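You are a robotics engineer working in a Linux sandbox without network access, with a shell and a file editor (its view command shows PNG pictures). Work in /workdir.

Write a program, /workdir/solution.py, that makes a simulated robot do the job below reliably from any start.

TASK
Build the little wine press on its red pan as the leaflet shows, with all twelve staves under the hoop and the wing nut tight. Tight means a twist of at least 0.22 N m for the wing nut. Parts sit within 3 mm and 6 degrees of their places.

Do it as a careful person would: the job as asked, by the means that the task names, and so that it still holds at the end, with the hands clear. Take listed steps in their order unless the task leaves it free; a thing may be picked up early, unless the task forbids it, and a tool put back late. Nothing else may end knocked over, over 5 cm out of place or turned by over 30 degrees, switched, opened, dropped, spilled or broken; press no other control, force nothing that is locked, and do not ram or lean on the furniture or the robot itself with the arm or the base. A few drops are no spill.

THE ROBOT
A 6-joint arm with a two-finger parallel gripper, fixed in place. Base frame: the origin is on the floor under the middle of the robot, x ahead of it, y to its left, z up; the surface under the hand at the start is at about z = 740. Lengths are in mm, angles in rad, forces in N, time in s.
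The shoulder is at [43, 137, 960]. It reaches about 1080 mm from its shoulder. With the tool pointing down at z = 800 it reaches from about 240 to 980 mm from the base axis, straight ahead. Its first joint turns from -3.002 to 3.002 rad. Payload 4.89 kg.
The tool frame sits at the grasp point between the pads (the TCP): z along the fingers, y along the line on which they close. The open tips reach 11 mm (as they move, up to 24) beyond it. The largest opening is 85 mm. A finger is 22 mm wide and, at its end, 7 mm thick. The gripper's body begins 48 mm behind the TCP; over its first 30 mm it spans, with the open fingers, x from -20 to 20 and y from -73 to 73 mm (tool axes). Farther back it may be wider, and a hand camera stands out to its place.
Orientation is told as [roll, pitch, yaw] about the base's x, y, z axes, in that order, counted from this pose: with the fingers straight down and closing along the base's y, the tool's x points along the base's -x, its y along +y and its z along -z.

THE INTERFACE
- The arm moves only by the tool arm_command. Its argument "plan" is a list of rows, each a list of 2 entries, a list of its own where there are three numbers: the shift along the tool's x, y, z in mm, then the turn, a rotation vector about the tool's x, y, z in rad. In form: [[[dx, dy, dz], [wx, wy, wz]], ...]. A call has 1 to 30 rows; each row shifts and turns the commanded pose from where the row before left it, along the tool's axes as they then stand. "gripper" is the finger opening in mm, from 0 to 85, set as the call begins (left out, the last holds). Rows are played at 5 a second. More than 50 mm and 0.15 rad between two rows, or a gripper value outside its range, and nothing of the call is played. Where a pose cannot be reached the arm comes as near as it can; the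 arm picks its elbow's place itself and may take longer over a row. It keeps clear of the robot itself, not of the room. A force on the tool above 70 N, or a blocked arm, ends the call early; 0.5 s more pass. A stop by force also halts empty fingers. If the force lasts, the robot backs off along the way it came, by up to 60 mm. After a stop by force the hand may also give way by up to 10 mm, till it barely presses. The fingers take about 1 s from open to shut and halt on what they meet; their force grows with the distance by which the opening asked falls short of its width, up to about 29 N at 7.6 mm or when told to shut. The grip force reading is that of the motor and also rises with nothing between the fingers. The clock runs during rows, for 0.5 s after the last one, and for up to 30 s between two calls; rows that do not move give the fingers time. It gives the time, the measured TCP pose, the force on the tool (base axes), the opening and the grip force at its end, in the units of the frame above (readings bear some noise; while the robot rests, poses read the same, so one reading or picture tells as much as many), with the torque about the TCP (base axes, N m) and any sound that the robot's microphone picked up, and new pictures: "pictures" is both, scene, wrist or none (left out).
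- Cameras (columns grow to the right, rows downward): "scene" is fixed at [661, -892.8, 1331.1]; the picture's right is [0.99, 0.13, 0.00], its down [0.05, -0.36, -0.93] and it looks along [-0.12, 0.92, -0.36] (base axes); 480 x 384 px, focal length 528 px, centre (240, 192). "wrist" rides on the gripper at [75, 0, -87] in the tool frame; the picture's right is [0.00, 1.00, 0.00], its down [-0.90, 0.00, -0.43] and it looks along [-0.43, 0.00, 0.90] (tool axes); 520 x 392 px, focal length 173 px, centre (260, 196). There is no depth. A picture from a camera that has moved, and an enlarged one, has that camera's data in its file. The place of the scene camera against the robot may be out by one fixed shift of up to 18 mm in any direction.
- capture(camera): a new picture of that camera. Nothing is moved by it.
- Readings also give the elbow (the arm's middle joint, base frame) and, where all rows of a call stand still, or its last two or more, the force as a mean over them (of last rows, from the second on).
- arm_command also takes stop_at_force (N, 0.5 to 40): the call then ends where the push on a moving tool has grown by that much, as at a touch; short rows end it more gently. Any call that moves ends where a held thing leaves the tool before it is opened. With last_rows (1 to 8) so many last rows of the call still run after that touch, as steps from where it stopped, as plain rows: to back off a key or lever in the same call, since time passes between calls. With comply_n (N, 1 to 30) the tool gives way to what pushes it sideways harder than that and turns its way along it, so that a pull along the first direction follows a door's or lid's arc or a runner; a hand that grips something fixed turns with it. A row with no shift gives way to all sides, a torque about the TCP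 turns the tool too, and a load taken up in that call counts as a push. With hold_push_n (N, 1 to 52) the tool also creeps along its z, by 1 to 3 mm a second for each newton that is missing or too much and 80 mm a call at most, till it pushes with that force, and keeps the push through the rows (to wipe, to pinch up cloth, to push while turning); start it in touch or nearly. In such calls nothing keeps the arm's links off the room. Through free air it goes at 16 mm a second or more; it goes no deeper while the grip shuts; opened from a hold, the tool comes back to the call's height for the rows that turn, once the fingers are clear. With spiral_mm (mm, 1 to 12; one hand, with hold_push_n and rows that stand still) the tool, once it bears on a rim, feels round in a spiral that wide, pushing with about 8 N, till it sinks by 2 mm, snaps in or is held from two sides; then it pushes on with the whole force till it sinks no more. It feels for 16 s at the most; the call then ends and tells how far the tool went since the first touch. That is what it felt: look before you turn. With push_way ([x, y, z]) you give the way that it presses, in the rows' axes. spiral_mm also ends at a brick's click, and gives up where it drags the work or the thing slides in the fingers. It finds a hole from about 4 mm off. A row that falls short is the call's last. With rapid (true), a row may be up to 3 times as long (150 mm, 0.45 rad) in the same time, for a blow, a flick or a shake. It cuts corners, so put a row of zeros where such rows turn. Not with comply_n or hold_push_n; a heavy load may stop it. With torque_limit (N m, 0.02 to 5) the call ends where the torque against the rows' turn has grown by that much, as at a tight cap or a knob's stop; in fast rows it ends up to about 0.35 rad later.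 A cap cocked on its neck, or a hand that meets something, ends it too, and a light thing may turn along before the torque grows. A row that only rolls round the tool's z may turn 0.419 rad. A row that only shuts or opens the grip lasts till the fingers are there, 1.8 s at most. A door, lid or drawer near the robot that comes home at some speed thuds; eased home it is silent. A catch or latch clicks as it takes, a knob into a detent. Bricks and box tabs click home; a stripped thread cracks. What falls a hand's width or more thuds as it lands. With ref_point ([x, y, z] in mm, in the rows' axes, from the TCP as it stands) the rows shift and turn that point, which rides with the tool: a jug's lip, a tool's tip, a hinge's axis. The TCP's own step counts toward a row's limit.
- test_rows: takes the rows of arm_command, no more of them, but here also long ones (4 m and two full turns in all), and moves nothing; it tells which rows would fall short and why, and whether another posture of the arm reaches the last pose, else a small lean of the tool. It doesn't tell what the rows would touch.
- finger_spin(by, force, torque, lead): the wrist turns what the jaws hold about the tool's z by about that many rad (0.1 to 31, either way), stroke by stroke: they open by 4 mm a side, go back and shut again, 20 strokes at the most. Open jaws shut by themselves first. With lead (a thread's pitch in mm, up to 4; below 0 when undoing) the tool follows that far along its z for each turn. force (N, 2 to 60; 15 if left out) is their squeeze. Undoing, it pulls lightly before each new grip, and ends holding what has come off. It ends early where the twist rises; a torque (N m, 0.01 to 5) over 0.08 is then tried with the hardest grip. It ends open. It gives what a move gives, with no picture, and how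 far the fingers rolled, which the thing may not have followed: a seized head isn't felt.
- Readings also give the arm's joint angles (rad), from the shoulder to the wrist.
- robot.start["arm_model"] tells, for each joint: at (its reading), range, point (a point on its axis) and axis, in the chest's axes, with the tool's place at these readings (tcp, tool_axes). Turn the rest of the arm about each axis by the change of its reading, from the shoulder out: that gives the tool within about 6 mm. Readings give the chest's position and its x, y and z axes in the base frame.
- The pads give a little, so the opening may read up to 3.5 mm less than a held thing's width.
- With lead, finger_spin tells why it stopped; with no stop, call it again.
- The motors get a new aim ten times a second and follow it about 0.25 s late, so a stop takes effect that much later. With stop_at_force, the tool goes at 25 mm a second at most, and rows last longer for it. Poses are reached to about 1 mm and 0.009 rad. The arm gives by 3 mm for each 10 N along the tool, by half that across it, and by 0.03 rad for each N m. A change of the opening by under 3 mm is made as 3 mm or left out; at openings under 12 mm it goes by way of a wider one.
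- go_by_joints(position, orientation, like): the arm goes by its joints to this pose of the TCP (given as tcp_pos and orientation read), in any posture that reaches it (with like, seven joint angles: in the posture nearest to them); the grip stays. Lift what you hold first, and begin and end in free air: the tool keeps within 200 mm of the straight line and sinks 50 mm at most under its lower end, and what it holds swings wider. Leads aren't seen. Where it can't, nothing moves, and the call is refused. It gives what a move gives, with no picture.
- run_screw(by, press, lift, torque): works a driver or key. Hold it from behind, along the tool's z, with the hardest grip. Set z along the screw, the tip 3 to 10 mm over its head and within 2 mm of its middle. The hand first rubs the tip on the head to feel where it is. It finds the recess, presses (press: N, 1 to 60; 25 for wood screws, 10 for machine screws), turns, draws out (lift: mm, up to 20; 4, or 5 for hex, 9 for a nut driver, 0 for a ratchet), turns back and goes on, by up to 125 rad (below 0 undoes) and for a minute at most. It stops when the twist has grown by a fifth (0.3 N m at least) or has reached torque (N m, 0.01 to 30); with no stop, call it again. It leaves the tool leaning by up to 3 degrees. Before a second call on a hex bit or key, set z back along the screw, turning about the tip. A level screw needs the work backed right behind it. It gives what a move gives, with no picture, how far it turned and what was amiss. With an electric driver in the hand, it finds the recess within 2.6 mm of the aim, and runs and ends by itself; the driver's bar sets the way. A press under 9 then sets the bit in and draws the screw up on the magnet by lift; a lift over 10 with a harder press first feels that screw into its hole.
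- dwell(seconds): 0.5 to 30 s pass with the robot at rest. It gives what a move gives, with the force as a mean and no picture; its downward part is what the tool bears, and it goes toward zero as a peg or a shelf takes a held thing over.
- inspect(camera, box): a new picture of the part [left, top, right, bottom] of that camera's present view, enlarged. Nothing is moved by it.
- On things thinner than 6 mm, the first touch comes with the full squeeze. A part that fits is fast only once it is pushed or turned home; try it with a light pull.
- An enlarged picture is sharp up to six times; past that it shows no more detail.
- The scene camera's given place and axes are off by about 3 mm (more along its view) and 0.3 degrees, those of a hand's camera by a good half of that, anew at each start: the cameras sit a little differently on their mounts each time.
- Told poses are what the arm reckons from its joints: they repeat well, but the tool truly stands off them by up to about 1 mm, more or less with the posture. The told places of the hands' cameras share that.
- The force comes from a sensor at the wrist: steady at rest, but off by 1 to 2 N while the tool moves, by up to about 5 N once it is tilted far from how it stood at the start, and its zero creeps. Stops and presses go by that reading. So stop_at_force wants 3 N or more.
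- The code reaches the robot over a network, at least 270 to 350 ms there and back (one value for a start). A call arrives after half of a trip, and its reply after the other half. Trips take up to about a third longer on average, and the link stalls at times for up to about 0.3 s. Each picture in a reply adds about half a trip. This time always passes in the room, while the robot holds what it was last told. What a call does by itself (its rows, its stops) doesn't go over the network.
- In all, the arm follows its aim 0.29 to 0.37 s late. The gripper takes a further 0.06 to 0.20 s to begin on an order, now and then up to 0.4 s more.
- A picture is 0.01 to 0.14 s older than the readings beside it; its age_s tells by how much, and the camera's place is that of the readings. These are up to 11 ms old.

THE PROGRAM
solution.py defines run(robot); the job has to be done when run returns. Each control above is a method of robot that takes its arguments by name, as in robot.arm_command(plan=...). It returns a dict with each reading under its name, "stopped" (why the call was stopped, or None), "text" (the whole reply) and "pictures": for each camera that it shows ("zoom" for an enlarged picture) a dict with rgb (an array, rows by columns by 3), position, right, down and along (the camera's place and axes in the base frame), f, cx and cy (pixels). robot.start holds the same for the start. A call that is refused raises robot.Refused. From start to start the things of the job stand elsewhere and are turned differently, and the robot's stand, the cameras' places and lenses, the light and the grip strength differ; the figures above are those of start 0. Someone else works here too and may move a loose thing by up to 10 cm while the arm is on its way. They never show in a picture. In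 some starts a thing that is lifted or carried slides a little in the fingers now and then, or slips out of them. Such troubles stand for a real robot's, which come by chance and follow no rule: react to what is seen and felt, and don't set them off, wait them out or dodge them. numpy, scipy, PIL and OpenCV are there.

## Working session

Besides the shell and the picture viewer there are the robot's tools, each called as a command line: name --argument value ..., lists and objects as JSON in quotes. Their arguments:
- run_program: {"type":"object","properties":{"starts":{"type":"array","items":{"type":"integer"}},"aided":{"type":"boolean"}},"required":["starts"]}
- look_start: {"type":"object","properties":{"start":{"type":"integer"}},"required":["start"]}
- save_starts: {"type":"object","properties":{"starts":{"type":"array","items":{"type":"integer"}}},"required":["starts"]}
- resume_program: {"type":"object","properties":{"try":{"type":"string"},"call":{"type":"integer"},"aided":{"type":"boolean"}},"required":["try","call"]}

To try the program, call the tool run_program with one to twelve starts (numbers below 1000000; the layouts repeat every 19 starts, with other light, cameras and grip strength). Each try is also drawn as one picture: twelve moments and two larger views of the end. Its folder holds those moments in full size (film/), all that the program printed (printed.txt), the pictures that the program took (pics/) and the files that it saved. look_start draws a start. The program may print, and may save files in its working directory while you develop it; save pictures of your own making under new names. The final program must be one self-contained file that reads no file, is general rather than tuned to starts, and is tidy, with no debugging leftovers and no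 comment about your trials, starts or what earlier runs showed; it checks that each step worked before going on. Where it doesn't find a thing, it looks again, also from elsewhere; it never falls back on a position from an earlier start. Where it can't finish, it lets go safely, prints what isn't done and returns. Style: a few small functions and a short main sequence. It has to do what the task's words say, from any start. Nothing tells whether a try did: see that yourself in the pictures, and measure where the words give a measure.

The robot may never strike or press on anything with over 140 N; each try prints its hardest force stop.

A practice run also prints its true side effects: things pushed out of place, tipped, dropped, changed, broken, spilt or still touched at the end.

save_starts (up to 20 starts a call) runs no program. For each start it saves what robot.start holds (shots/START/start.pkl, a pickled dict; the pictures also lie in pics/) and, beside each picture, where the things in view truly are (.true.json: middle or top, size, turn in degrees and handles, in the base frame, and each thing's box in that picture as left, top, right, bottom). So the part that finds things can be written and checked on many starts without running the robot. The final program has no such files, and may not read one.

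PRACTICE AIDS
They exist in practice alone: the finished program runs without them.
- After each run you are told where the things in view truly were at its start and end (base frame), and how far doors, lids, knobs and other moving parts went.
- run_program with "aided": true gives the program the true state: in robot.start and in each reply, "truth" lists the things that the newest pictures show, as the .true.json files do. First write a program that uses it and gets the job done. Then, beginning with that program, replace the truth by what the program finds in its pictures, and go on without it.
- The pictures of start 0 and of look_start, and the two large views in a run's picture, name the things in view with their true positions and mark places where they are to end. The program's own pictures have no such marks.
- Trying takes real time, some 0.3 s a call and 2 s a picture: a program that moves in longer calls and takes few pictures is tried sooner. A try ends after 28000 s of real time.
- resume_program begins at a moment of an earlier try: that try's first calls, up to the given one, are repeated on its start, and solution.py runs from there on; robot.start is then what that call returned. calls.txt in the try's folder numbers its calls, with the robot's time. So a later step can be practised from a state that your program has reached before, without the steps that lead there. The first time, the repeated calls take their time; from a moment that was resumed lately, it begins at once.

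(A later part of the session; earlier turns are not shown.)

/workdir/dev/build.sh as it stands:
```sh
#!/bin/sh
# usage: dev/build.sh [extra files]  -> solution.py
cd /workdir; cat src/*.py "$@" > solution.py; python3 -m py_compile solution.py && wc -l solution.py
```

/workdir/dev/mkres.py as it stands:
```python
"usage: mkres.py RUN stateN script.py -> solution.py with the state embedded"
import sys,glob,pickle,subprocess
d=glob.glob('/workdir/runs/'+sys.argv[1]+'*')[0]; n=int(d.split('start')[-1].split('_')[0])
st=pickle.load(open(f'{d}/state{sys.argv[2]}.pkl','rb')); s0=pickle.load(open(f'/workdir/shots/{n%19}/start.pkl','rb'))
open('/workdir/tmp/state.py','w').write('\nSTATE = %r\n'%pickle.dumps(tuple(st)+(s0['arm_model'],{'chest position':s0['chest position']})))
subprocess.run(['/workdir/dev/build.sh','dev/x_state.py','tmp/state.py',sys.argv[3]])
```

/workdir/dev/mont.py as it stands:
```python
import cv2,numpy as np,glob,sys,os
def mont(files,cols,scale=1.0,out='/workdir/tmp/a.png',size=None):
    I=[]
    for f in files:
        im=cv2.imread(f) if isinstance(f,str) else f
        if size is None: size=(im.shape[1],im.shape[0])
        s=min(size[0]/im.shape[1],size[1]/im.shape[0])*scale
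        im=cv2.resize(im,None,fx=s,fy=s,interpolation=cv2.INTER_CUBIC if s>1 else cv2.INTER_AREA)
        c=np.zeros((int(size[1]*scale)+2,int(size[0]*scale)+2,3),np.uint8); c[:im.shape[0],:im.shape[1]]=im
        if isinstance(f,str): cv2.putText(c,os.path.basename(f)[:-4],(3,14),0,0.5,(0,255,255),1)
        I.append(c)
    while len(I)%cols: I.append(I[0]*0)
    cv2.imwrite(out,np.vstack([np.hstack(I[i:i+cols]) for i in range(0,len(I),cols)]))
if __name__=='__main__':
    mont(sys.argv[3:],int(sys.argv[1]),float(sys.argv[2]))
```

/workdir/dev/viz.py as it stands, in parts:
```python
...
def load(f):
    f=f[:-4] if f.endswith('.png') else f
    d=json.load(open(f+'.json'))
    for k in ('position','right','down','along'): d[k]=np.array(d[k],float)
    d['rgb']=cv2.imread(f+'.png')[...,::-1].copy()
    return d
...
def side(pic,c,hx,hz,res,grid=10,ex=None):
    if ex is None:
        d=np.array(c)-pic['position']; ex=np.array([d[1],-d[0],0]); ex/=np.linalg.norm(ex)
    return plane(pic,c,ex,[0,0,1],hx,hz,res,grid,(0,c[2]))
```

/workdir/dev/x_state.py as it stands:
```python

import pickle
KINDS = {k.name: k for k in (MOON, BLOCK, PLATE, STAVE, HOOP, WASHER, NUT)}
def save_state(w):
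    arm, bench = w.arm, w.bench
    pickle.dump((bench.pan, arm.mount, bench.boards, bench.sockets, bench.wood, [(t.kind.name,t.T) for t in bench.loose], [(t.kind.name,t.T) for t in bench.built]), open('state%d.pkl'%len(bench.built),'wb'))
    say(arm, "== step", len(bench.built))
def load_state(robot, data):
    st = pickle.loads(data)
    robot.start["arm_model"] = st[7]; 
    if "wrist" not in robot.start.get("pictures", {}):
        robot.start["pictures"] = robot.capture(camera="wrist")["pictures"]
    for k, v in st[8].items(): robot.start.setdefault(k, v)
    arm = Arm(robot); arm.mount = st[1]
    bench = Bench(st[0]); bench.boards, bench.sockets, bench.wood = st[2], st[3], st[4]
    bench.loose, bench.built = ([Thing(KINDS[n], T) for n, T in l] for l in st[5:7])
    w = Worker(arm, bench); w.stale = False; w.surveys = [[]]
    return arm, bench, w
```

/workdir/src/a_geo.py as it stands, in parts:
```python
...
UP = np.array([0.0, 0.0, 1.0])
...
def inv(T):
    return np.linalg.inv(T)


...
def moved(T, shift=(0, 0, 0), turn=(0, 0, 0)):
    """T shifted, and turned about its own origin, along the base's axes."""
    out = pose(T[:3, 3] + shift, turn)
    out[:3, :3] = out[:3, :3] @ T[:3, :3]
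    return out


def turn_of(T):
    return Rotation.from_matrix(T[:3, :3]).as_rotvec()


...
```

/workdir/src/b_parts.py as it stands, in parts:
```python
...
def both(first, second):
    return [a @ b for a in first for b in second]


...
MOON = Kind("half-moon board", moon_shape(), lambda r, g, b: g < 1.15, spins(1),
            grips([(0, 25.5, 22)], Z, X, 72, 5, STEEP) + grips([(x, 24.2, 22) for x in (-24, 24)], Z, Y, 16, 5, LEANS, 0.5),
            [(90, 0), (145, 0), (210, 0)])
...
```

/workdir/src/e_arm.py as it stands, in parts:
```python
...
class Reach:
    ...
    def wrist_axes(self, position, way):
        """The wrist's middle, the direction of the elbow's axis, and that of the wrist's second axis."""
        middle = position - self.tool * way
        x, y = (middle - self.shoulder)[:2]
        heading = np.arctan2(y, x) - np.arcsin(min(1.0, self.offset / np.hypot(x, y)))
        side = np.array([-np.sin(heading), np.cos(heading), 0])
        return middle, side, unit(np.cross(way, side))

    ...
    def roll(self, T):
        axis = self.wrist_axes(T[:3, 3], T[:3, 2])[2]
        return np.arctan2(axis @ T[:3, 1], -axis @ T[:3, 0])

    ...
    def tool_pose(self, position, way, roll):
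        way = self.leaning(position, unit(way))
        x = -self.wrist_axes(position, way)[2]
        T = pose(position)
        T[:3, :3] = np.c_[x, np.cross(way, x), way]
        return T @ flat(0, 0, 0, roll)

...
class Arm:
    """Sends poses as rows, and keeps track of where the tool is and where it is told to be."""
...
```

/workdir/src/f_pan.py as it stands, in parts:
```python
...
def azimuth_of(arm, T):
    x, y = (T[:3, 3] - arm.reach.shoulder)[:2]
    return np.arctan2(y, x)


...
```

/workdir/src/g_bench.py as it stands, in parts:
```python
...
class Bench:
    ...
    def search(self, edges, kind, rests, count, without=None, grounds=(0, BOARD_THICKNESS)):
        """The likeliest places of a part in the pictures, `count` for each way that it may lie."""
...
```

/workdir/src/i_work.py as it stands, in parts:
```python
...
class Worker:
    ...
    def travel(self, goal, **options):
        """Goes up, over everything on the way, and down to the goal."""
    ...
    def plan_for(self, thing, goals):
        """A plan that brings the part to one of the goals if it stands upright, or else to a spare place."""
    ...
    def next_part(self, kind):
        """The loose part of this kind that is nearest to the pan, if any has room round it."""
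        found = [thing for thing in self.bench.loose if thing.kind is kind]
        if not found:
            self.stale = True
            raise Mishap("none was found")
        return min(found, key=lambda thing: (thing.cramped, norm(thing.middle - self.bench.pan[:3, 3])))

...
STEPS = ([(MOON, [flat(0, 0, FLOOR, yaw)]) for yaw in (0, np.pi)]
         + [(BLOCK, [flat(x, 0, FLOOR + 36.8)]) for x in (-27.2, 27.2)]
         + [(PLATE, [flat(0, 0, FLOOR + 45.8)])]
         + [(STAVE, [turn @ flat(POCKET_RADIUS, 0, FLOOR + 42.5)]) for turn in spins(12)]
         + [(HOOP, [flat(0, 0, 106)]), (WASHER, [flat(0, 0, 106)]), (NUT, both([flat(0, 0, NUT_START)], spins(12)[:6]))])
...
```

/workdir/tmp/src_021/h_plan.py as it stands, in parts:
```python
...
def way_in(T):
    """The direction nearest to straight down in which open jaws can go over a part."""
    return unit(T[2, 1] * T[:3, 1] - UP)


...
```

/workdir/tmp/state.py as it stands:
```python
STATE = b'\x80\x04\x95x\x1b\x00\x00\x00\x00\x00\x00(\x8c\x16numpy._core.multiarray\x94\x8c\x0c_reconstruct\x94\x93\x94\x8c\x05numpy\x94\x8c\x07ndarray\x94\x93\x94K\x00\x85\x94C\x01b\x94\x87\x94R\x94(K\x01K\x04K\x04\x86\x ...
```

View /workdir/tmp/a.png

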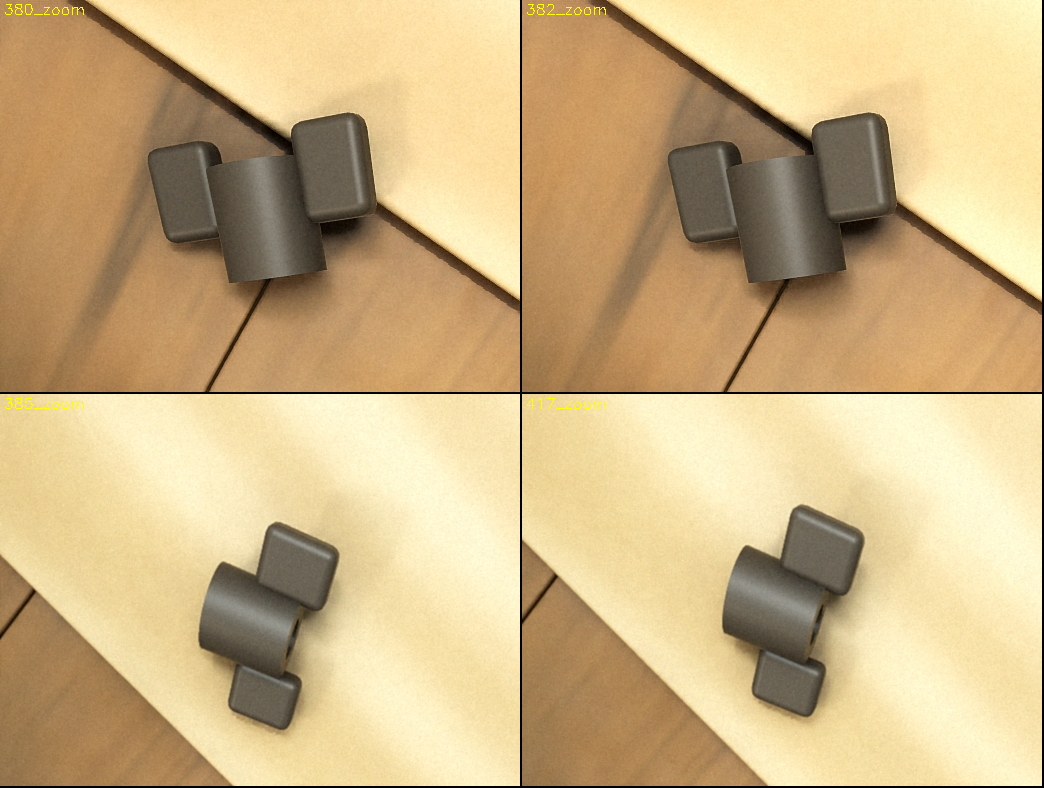

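```bash
cd /workdir; cat runs/023_start41/printed.txt | cut -c1-200 | head -70; echo; cat runs/023_start42/printed.txt | cut -c1-200| head -30; sed -n 30,48p runs/023_start42/calls.txt | cut -c1-250
```

```text
pan? [535. 474. 742.] 0.67
pan [535.97 473.29 740.14] 0.75 [0.07 0.42 0.42]
  30 == step 0
  68 stock 0.43
boards [[316.0, 709.0], [509.0, 483.0]] [0.12 0.15 0.35]
racked [0.43, 0.44, 0.46, 0.49, 0.49, 0.5, 0.52, 0.53, 0.54, 0.55, 0.55, 0.59]
hoop [0.12, 0.1]; half-moon board [0.2, 0.19, 0.13]; red plate [0.16, 0.02]; wing nut [0.17, 0.17]; brass washer [0.16, 0.11]; pale block [0.54, 0.43]; 
 105 seen half-moon board 0.26 [-2.2, -4.3, 2.6, -5.6, 0.4, -1.0]
 118 candidates [(0.43, 0.36, [591.0, 237.0, 755.0]), (0.4, -0.06, [702.0, 123.0, 749.0])]
 126 seen half-moon board 0.61 [0.3, 2.8, -3.2, 16.2, 0.4, 1.0]
half-moon board: the fingers find no room round it; trying again
 133 seen half-moon board 0.31 [3.5, 2.3, -0.4, 0.4, 0.6, 1.3]
 148 candidates []
 148 candidates []
half-moon board: it is not near where it was; trying again
 221 stock 0.42
boards [[317.0, 708.0], [733.0, 291.0]] [0.15 0.37 0.37]
racked [0.39, 0.43, 0.48, 0.52, 0.52, 0.53, 0.53, 0.53, 0.55, 0.57, 0.57, 0.6]
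hoop [0.42, 0.17]; half-moon board [0.58, 0.47, 0.28]; red plate [0.42, 0.11]; wing nut [0.4, 0.11]; brass washer [0.48, 0.37]; pale block [0.34, 0.31, 0.31]; 
 261 seen half-moon board 0.81 [0.2, 0.9, -1.6, 0.0, -1.2, -0.5]
 261 plan True 0.64 width 72 tilts [8, 8]
 264 last 0.86 [-0.2, 0.3, -1.7, 0.8, 1.0, 0.3]
 270 grip 72.0 [0.5, -0.1, -1.1, -0.2, 0.2, -0.0]
 276 held 0.77 0.82 gap 72.0 [-0.3, 0.6, -0.4, -0.1, -0.2, -0.2]
 276 guide 0.84 [0.5, 0.2, 0.6, -0.0, -0.0, 0.0]
 283 down [0.18, 0.63, -0.49] [0.5, 0.2, 1.3] True
 287 lies 0.77 [0.9, 0.6, -0.3, -0.0, -0.1, 0.3]
 287 == step 1
 293 seen half-moon board 0.73 [-3.7, 0.8, 0.7, -0.0, -0.5, 0.1]
 293 plan True 0.58 width 72 tilts [8, 8]
 296 last 0.8 [-1.7, 0.0, 3.0, -0.1, 2.1, 0.3]
 296 plan True 0.58 width 72 tilts [8, 8]
 299 last 0.8 [-0.1, 0.1, -0.1, -0.0, -0.5, -0.1]
 305 grip 72.0 [-0.6, -0.2, -0.6, 0.1, 0.1, -0.0]
 312 held 0.84 0.86 gap 72.0 [-0.2, 0.2, -0.4, -0.0, -0.0, -0.0]
 312 guide 0.88 [0.0, 0.2, 0.1, 0.0, -0.0, -0.0]
 320 down [0.22, 0.34, -0.13] [-0.7, -0.2, 0.3] True
 324 lies 0.85 [-1.0, -0.4, -0.6, -0.1, 0.0, -0.3]
 324 == step 2
 330 seen pale block 0.26 [2.1, 0.0, 2.3, 0.5, -2.9, -0.4]
 344 candidates []
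 344 candidates []
pale block: it is not near where it was; trying again
 389 stock 0.41
boards [[317.0, 708.0], [732.0, 291.0]] [0.14 0.37 0.37]
racked [0.43, 0.43, 0.46, 0.47, 0.48, 0.48, 0.48, 0.49, 0.49, 0.51, 0.59, 0.6]
hoop [0.48, 0.17]; red plate [0.38, 0.04]; wing nut [0.36, 0.15]; brass washer [0.45, 0.4]; pale block [0.61, 0.39, 0.33]; 
 424 seen pale block 0.76 [1.0, 0.3, 0.4, -0.1, 0.6, 0.0]
pale block: the fingers find no room round it; trying again
 431 seen pale block 0.92 [-0.4, 1.4, 0.3, 0.2, 0.1, -0.4]
 431 plan True 0.65 width 66 tilts [6, 8]
 435 last 0.82 [-0.1, -0.4, 0.9, 0.8, 0.7, -0.0]
 440 grip 66.0 [-0.1, 0.3, 0.2, 0.1, -0.0, -0.2]
 448 held 0.78 0.83 gap 66.0 [-0.1, 0.1, -0.4, -0.1, -0.0, 0.1]
 448 guide 0.8 [0.1, 0.5, 0.5, -0.0, 0.0, 0.1]
 455 down [-0.41, -0.14, 0.34] [-0.3, -0.3, 0.0] True
 459 lies 0.85 [-0.0, -0.5, 0.2, 0.0, -0.0, 0.4]
 459 == step 3
 464 seen pale block 0.78 [-0.5, 0.2, 0.0, -0.1, 0.3, -0.0]
pale block: the fingers find no room round it; trying again
 467 seen pale block 0.78 [0.1, -0.2, 0.0, -0.1, 0.3, -0.1]
pale block: the fingers find no room round it; trying again
 470 seen pale block 0.8 [0.1, -0.0, 0.0, -0.1, 0.2, -0.1]
pale block: the fingers find no room round it; trying again
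 513 stock 0.42
boards [[316.0, 707.0], [733.0, 291.0]] [0.13 0.36 0.36]
racked [0.43, 0.45, 0.45, 0.46, 0.47, 0.47, 0.49, 0.51, 0.52, 0.55, 0.59, 0.6]
hoop [0.45, 0.17]; red plate [0.48, -0.02]; wing nut [0.36, 0.11]; brass washer [0.46, 0.23]; pale block [0.25, 0.25]; 
 553 seen pale block 0.09 [-1.2, 0.6, 0.2, -0.2, 0.2, -1.8]
 567 candidates [(0.45, 0.34, [537.0, 302.0, 768.0])]

pan? [ 266. -458.  740.] 0.89
pan [ 266.57 -459.5   739.11] 0.85 [0.09 0.42 0.42]
  30 == step 0
  62 stock 0.78
boards [[481.0, -225.0], [73.0, -670.0]] [0.17 0.17 0.65]
racked [0.67, 0.69, 0.7, 0.71, 0.72, 0.73, 0.74, 0.75, 0.76, 0.76, 0.77, 0.77]
hoop [0.87, 0.23]; half-moon board [0.74, 0.68, 0.25]; red plate [0.81, 0.08]; wing nut [0.64, 0.41]; brass washer [0.83, 0.2]; pale block [0.88, 0.74, 0.22]; 
  98 seen half-moon board 0.83 [0.1, 0.2, -1.0, 0.7, 0.1, -0.0]
  98 plan True 0.55 width 72 tilts [7, 8]
half-moon board: the arm did not get there (None); trying again
half-moon board: the arm did not get there (None); trying again
half-moon board: the arm did not get there (None); trying again
 132 stock 0.75
boards [[481.0, -225.0], [74.0, -670.0]] [0.34 0.66 0.66]
racked [0.7, 0.7, 0.72, 0.73, 0.74, 0.74, 0.75, 0.76, 0.78, 0.78, 0.79, 0.82]
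hoop [0.87, 0.21]; half-moon board [0.76, 0.73, 0.3]; red plate [0.77, 0.08]; wing nut [0.6, 0.38]; brass washer [0.81, 0.48]; pale block [0.86, 0.83, 0.45]; 
 169 seen half-moon board 0.82 [0.4, -0.2, -0.6, 0.6, -0.3, 0.1]
 169 plan True 0.55 width 72 tilts [7, 8]
half-moon board: the arm did not get there (None); trying again
half-moon board: the arm did not get there (None); trying again
half-moon board: the arm did not get there (None); trying again
 202 stock 0.8
boards [[481.0, -225.0], [73.0, -669.0]] [0.18 0.65 0.65]
racked [0.69, 0.69, 0.69, 0.71, 0.71, 0.72, 0.72, 0.73, 0.75, 0.76, 0.77, 0.78]
hoop [0.89, 0.17]; half-moon board [0.76, 0.75, 0.35]; red plate [0.78, 0.1]; wing nut [0.62, 0.3]; brass washer [0.87, 0.43]; pale block [0.82, 0.79, 0.33]; 
 239 seen half-moon board 0.81 [0.3, -0.4, -0.5, 0.5, -0.0, 0.0]
 239 plan True 0.55 width 72 tilts [7, 8]
half-moon board: the arm did not get there (None); trying again
 244 seen half-moon board 0.81 [0.2, 0.0, -0.2, 0.2, 0.0, 0.0]
 244 plan True 0.55 width 72 tilts [7, 8]
30 56.2 s arm_command
31 56.5 s inspect
32 59.0 s arm_command
33 59.3 s inspect
34 61.7 s arm_command
35 62.0 s inspect
36 98.1 s arm_command
37 98.4 s inspect
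38 100.6 s arm_command
39 102.4 s arm_command
40 103.6 s arm_command
41 104.7 s arm_command
42 105.8 s arm_command
43 106.1 s inspect
44 107.4 s arm_command
45 107.7 s inspect
46 109.0 s arm_command
47 109.3 s inspect
48 112.4 s arm_command
```

```bash
cd /workdir; cat > dev/x_b.py <<'E'

def run(robot):
    arm, bench, w = load_state(robot, STATE)
    print(robot.start["text"][:900])
    thing = w.next_part(MOON)
    plan = w.plan_for(thing, both([bench.pan], STEPS[0][1]))
    print(plan.tool.round(2), arm.reach.roll(plan.tool), arm.reach.shoulder)
    send = arm.send
    def loud(poses, **o):
        steps = [inv(a) @ b for a, b in zip([arm.aim] + poses, poses)]
        t = robot.test_rows(plan=[[s[:3, 3].tolist(), turn_of(s).tolist()] for s in steps])
        print("TEST", t["text"][:600])
        print([ (p[:3,3].round().tolist(), round(arm.reach.roll(p),2)) for p in poses])
        send(poses, **o)
        print(arm.reply["text"][:700])
    arm.send = loud
    try:
        w.travel(moved(plan.tool, -45 * way_in(plan.tool)), gripper=82.0)
    except Mishap as m: print(m)
    robot.capture(camera="scene")
E
python3 dev/mkres.py 023_start42 0 dev/x_b.py; python3 - <<'E'
import pickle
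s=pickle.load(open('/workdir/shots/4/start.pkl','rb'))
print(s['arm_model']); print(s['text'][:1500])
E
```

```text
1338 solution.py
{'at': [-0.94684, 0.16912, 0.0, 1.43972, 1.60902, 1.57062, -0.94684], 'range': [[-2.96706, 2.96706], [-1.65806, 1.95477], [0.0, 0.0], [0.03491, 2.86234], [-1.15192, 4.76475], [-2.96706, 2.96706], [-3.05433, 3.05433]], 'point': [[60.0, 0.0, 0.0], [172.0, 80.6, 0.0], [172.0, 80.6, 0.0], [107.5, -54.0, 418.9], [336.4, -371.9, 404.0], [439.4, -297.7, 404.0], [497.9, -378.8, 304.0]], 'axis': [[0.0, 0.0, 1.0], [0.8115, 0.5843, 0.0], [0.0, 0.0, 0.0], [0.8115, 0.5843, 0.0], [-0.8115, -0.5843, 0.0], [-0.5843, 0.8115, -0.0001], [0.0002, 0.0, -1.0]], 'slides': [False, False, False, False, False, False, False], 'tcp': [497.9, -378.8, 162.0], 'tool_axes': [[-1.0, -0.0001, -0.0002], [-0.0001, 1.0, 0.0], [0.0002, 0.0, -1.0]]}
time: 0.0
tcp_pos: [497.8, -378.9, 1122.1]
orientation: [0.0, 0.0, 0.0]
ft_force: [0.0, 0.0, 0.0]
moment: [0.0, 0.0, 0.0]
finger_gap: 85.1
grip_force: 0.0
joint angles: [-0.946, 0.169, 0.0, 1.44, 1.609, 1.571, -0.948]
elbow: [107.1, -54.0, 1379.0]
chest position: [0.0, 0.0, 960.0]
chest axes: [[1.0, -0.0002, 0.0], [0.0002, 1.0, 0.0], [0.0, 0.0, 1.0]]
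```

resume_program --try "023_start42" --call 37

```text
start 42: the program crashed; ended at 99 s after 1 calls; force stops 0; side effects: none; picture: runs/024_start42/film.png
truly, at the start (base frame, mm): press pan middle [279.0, -452.0, 810.0], turned 122.0 degrees; oak stave middle [640.0, -238.0, 792.0], turned -132.0 degrees; oak stave middle [597.0, -286.0, 792.0], turned -132.0 degrees; oak stave middle [553.0, -334.0, 792.0], turned -132.0 degrees; oak stave middle [510.0, -382.0, 792.0], turned -132.0 degrees; oak stave middle [592.0, -194.0, 792.0], turned -132.0 degrees; oak stave middle [549.0, -242.0, 792.0], turned -132.0 degrees; oak stave middle [505.0, -291.0, 792.0], turned -132.0 degrees; oak stave middle [461.0, -339.0, 792.0], turned -132.0 degrees; oak stave middle [544.0, -150.0, 792.0], turned -132.0 degrees; oak stave middle [500.0, -199.0, 792.0], turned -132.0 degrees; oak stave middle [457.0, -247.0, 792.0], turned -132.0 degrees; oak stave middle [413.0, -295.0, 792.0], turned -132.0 degrees; half-moon board middle [20.0, -543.0, 766.0], turned 149.0 degrees; pale block middle [609.0, -123.0, 755.0], turned 133.0 degrees; half-moon board middle [-105.0, -683.0, 766.0], turned -150.0 degrees
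truly, at the end (base frame, mm): press pan middle [279.0, -452.0, 810.0], turned 122.0 degrees; oak stave middle [640.0, -238.0, 792.0], turned -132.0 degrees; oak stave middle [597.0, -286.0, 792.0], turned -132.0 degrees; oak stave middle [553.0, -334.0, 792.0], turned -132.0 degrees; oak stave middle [510.0, -382.0, 792.0], turned -132.0 degrees; oak stave middle [592.0, -194.0, 792.0], turned -132.0 degrees; oak stave middle [549.0, -242.0, 792.0], turned -132.0 degrees; oak stave middle [505.0, -291.0, 792.0], turned -132.0 degrees; oak stave middle [461.0, -339.0, 792.0], turned -132.0 degrees; oak stave middle [544.0, -150.0, 792.0], turned -132.0 degrees; oak stave middle [500.0, -199.0, 792.0], turned -132.0 degrees; oak stave middle [457.0, -247.0, 792.0], turned -132.0 degrees; oak stave middle [413.0, -295.0, 792.0], turned -132.0 degrees; half-moon board middle [20.0, -543.0, 766.0], turned 149.0 degrees; pale block middle [609.0, -123.0, 755.0], turned 133.0 degrees; half-moon board middle [-105.0, -683.0, 766.0], turned -150.0 degrees
3.15 times; it has an f, cx and cy of its own
Traceback (most recent call last):
  File "solution.py", line 1323, in run
    thing = w.next_part(MOON)
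  File "solution.py", line 1213, in next_part
    raise Mishap("none was found")
<run_path>.Mishap: none was found
```

```bash
cd /workdir; sed -i 's/    thing = w.next_part(MOON)/    w.surveys = []; w.take_stock(); thing = w.next_part(MOON); plan = w.plan_for(thing, both([bench.pan], STEPS[0][1])); w.examine(thing, arm.reach.roll(plan.tool))/' dev/x_b.py; python3 dev/mkres.py 023_start42 0 dev/x_b.py
```

```text
1338 solution.py
```

resume_program --try "023_start42" --call 37

```text
start 42: the program ran to its end; ended at 163 s after 25 calls; force stops 0; side effects: none; picture: runs/025_start42/film.png
truly, at the start (base frame, mm): press pan middle [279.0, -452.0, 810.0], turned 122.0 degrees; oak stave middle [640.0, -238.0, 792.0], turned -132.0 degrees; oak stave middle [597.0, -286.0, 792.0], turned -132.0 degrees; oak stave middle [553.0, -334.0, 792.0], turned -132.0 degrees; oak stave middle [510.0, -382.0, 792.0], turned -132.0 degrees; oak stave middle [592.0, -194.0, 792.0], turned -132.0 degrees; oak stave middle [549.0, -242.0, 792.0], turned -132.0 degrees; oak stave middle [505.0, -291.0, 792.0], turned -132.0 degrees; oak stave middle [461.0, -339.0, 792.0], turned -132.0 degrees; oak stave middle [544.0, -150.0, 792.0], turned -132.0 degrees; oak stave middle [500.0, -199.0, 792.0], turned -132.0 degrees; oak stave middle [457.0, -247.0, 792.0], turned -132.0 degrees; oak stave middle [413.0, -295.0, 792.0], turned -132.0 degrees; half-moon board middle [20.0, -543.0, 766.0], turned 149.0 degrees; pale block middle [609.0, -123.0, 755.0], turned 133.0 degrees; half-moon board middle [-105.0, -683.0, 766.0], turned -150.0 degrees
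truly, at the end (base frame, mm): press pan middle [279.0, -452.0, 810.0], turned 122.0 degrees; oak stave middle [510.0, -382.0, 792.0], turned -132.0 degrees; oak stave middle [592.0, -194.0, 792.0], turned -132.0 degrees; oak stave middle [549.0, -242.0, 792.0], turned -132.0 degrees; oak stave middle [461.0, -339.0, 792.0], turned -132.0 degrees; oak stave middle [544.0, -150.0, 792.0], turned -132.0 degrees; oak stave middle [500.0, -199.0, 792.0], turned -132.0 degrees; oak stave middle [457.0, -247.0, 792.0], turned -132.0 degrees; oak stave middle [413.0, -295.0, 792.0], turned -132.0 degrees; half-moon board middle [20.0, -543.0, 766.0], turned 149.0 degrees; pale block middle [609.0, -123.0, 755.0], turned 133.0 degrees; half-moon board middle [-105.0, -683.0, 766.0], turned -150.0 degrees; pale block middle [457.0, -78.0, 759.0], turned -134.0 degrees; pressure plate middle [75.0, -846.0, 760.0], turned -24.0 degrees; brass washer middle [23.0, -748.0, 754.0], turned -135.0 degrees; iron hoop middle [153.0, -674.0, 758.0], turned -135.0 degrees
3.15 times; it has an f, cx and cy of its own
 123 stock 0.76
boards [[481.0, -225.0], [74.0, -671.0]] [0.16 0.16 0.65]
racked [0.68, 0.69, 0.71, 0.72, 0.74, 0.74, 0.75, 0.75, 0.76, 0.77, 0.79, 0.79]
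hoop [0.87, 0.24]; half-moon board [0.7, 0.69, 0.25]; red plate [0.78, 0.0]; wing nut [0.65, 0.43]; brass washer [0.83, 0.26]; pale block [0.86, 0.72, 0.3]; 
 160 seen half-moon board 0.84 [0.2, -0.2, -0.8, 0.5, -0.2, -0.2]
[[ 5.1000e-01  8.6000e-01  7.0000e-02  1.9680e+01]
 [ 8.5000e-01 -5.2000e-01  1.1000e-01 -5.4431e+02]
 [ 1.3000e-01  1.0000e-02 -9.9000e-01  7.8203e+02]
 [ 0.0000e+00  0.0000e+00  0.0000e+00  1.0000e+00]] 0.2043488794146934 [ 6.000e+01 -1.000e-01  9.597e+02]
TEST would fall short: row 5, 6 (row 5: the arm would meet the robot's body; short by 14.0 mm and 0.017 rad; no clear posture reaches the last pose from here; it does with the tool turned by [0.14, 0.227, 0.035] rad about the base axes)
[([15.0, -633.0, 915.0], np.float64(0.2)), ([16.0, -622.0, 915.0], np.float64(0.2)), ([17.0, -600.0, 904.0], np.float64(0.2)), ([18.0, -577.0, 882.0], np.float64(0.2)), ([19.0, -555.0, 860.0], np.float64(0.2)), ([19.0, -544.0, 838.0], np.float64(0.2)), ([19.0, -544.0, 827.0], np.float64(0.2))]
time: 162.4
tcp_pos: [18.3, -565.7, 870.9]
orientation: [0.007, 0.099, -2.096]
ft_force: [0.0, -0.4, -0.3]
moment: [0.04, -0.01, -0.01]
finger_gap: 82.5
grip_force: 0.1
joint angles: [-1.895, 0.38, 0.0, 1.827, 2.112, 1.545, 0.201]
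elbow: [16.0, -152.0, 1354.0]
out of reach, approached as far as the arm can: row 5 (row 5: the arm would meet the robot's body; short by 14.0 mm and 0.017 rad)
joints allow a turn about the tool's z of: [2.793, -3.142]
chest position: [-0.0, -0.1, 959.7]
chest axes: [[1.0, 0.0, 0.0], [0.0, 1.0, 0.0], [0.0, 0.0, 1.0]]
the arm did not get there (None)
```

```bash
cd /workdir; ls runs/025_start42 runs/025_start42/film runs/025_start42/pics | tail -40
```

```text
00_98s.png
01_104s.png
02_104s.png
03_110s.png
04_110s.png
05_118s.png
06_118s.png
07_160s.png
08_160s.png
09_163s.png
10_163s.png
11_163s.png

runs/025_start42/pics:
049_zoom.json
049_zoom.png
050_wrist.json
050_wrist.png
053_zoom.json
053_zoom.png
056_zoom.json
056_zoom.png
058_zoom.json
058_zoom.png
060_zoom.json
060_zoom.png
063_zoom.json
063_zoom.png
065_zoom.json
065_zoom.png
068_zoom.json
068_zoom.png
070_zoom.json
070_zoom.png
072_zoom.json
072_zoom.png
075_zoom.json
075_zoom.png
078_scene.json
078_scene.png
```

View /workdir/runs/025_start42/film.png

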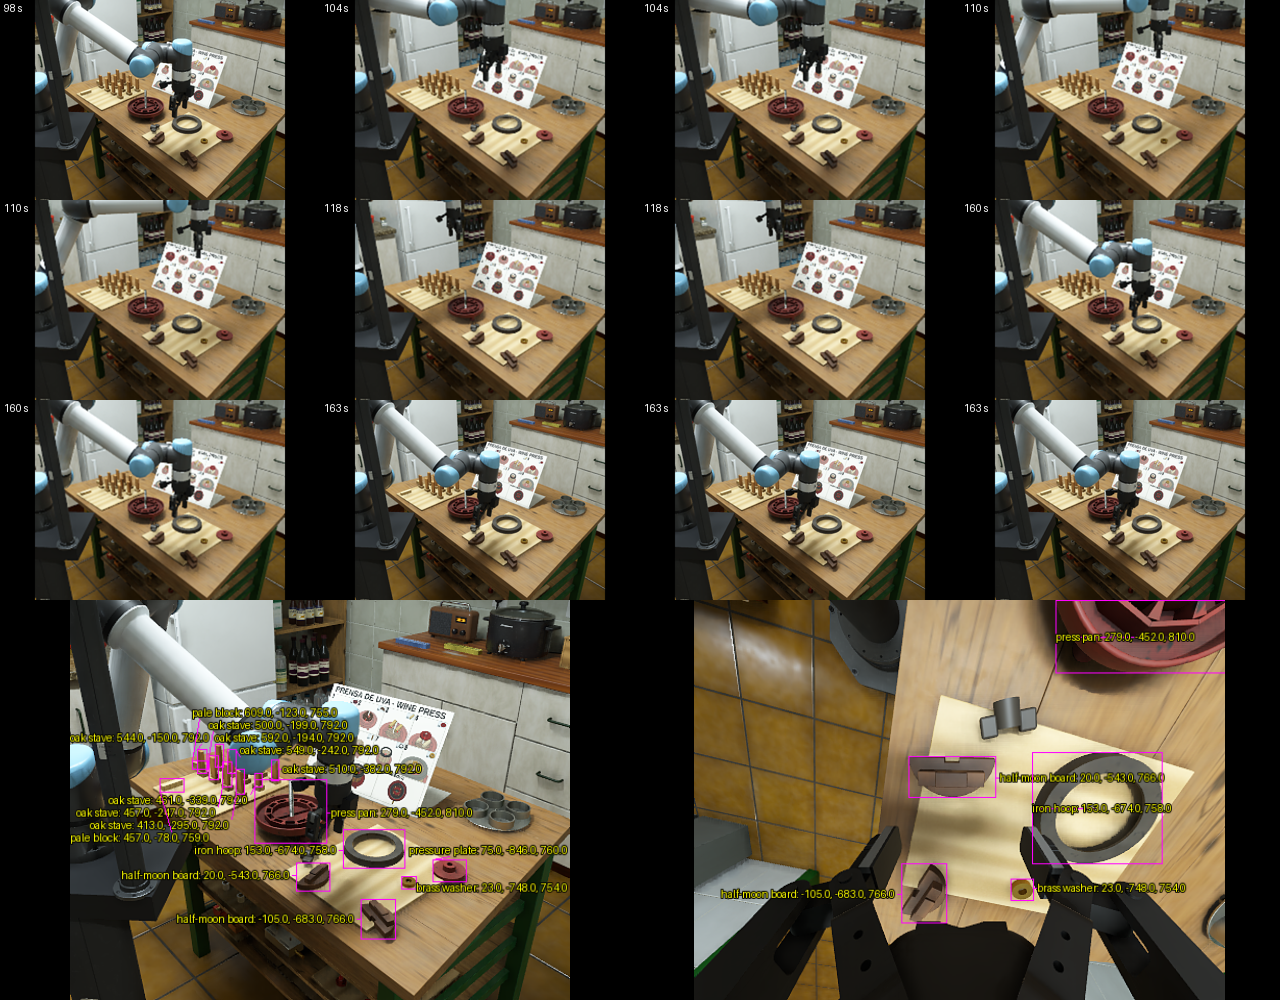

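```bash
cd /workdir; python3 -c "
import sys;sys.path.insert(0,'dev')
from mont import mont
mont(['runs/025_start42/film/11_163s.png','runs/025_start42/pics/078_scene.png','shots/0/pics/000_scene.png','shots/4/pics/000_scene.png','shots/3/pics/000_scene.png','shots/9/pics/000_scene.png'],3,1.0)"; cat runs/025_start42/pics/078_scene.json
```

```text
{"position": [-983.2, -600.5, 1512.0], "right": [0.0574, -0.9984, 0.0], "down": [-0.4716, -0.0271, -0.8814], "along": [0.88, 0.0506, -0.4723], "f": 527.5, "cx": 240.0, "cy": 192.0, "age_s": 0.103}
```

View /workdir/tmp/a.png

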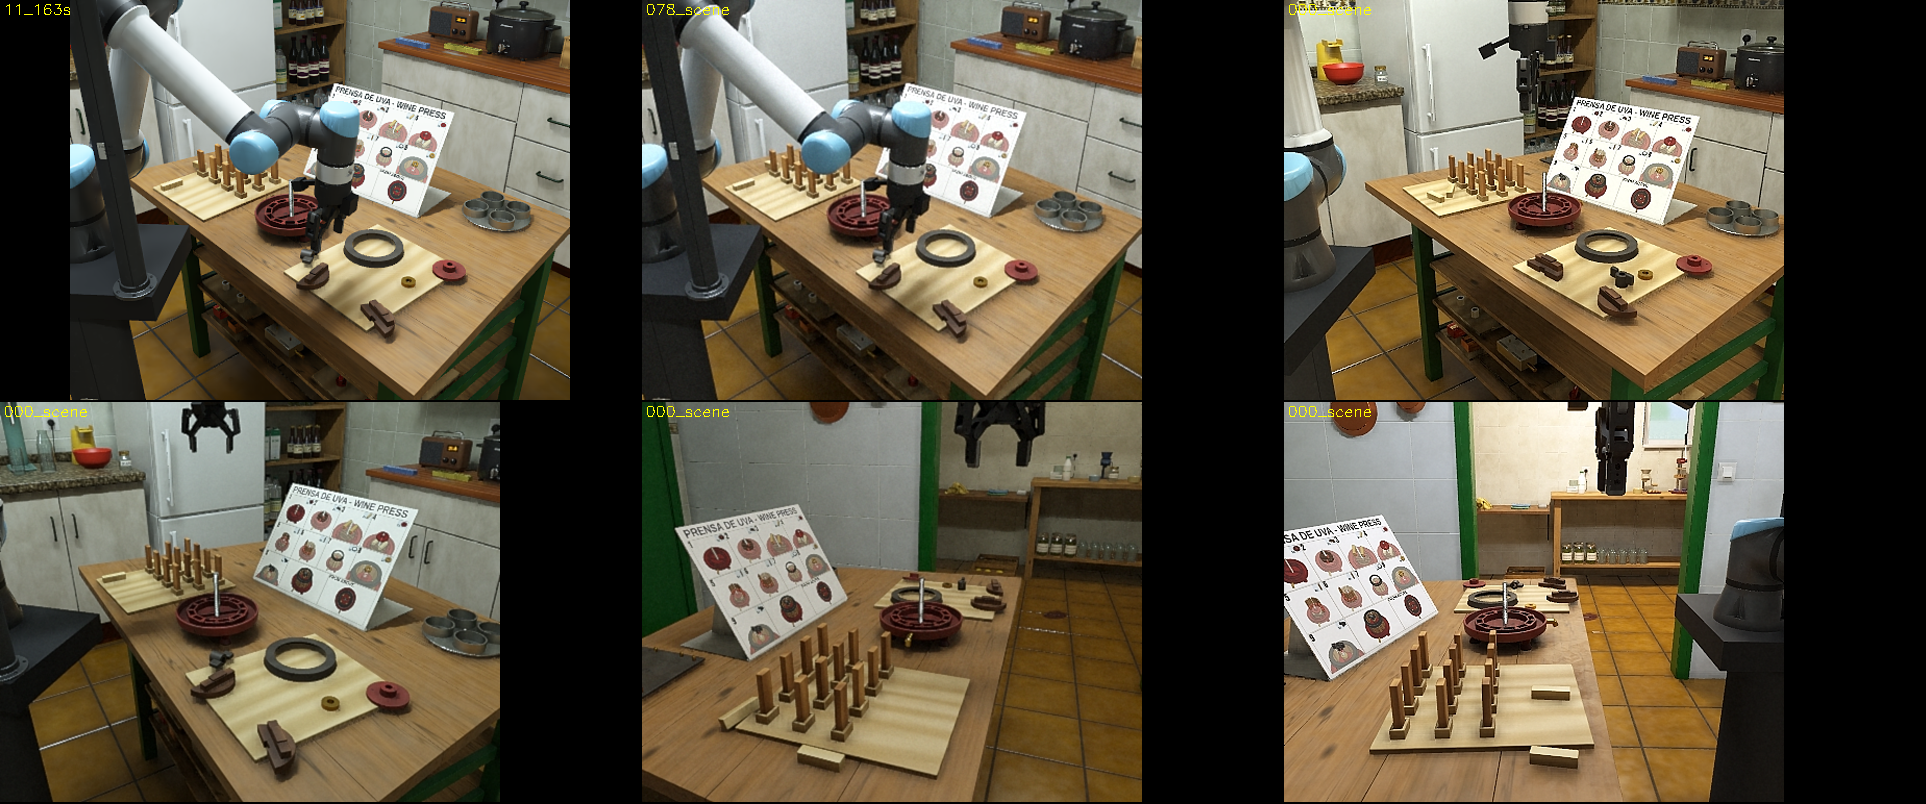

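```bash
cd /workdir; cat > dev/x_b.py <<'E'

import re
def run(robot):
    arm = Arm(robot); R = arm.reach
    print(R.shoulder.round(), R.upper, R.fore, R.offset, R.wrist, R.tool)
    az0 = azimuth_of(arm, arm.at)
    first = True
    for sign in (-1, 1):
        for z in (780, 900, 1100):
            out = []
            for r in (400, 500, 600, 700, 800, 900, 1000):
                azs = np.r_[az0 + (sign * 1.2 - az0) * np.array([0.25, 0.5, 0.75]), sign * np.arange(1.2, 2.55, 0.05)][:30]
                poses = [R.tool_pose(np.r_[R.shoulder[:2] + r * np.array([np.cos(a), np.sin(a)]), z], -UP, 0) for a in azs]
                steps = [inv(a) @ b for a, b in zip([arm.aim] + poses, poses)]
                try:
                    t = robot.test_rows(plan=[[s[:3, 3].tolist(), turn_of(s).tolist()] for s in steps])
                except robot.Refused as e:
                    out.append((r, "ref")); continue
                if first: print({k: v for k, v in t.items() if k != "pictures"}); first = False
                m = re.search(r"row (\d+)", t["text"])
                if m:
                    k = int(m.group(1)) - 1; side = R.wrist_axes(poses[k][:3, 3], poses[k][:3, 2])[1]
                    out.append((r, round(float(azs[k]), 2), round(float(np.arctan2(-side[0], side[1])), 2), "body" in t["text"]))
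                else: out.append((r, None))
            print(sign, z, out)
E
dev/build.sh dev/x_state.py dev/x_b.py
```

```text
1341 solution.py
```

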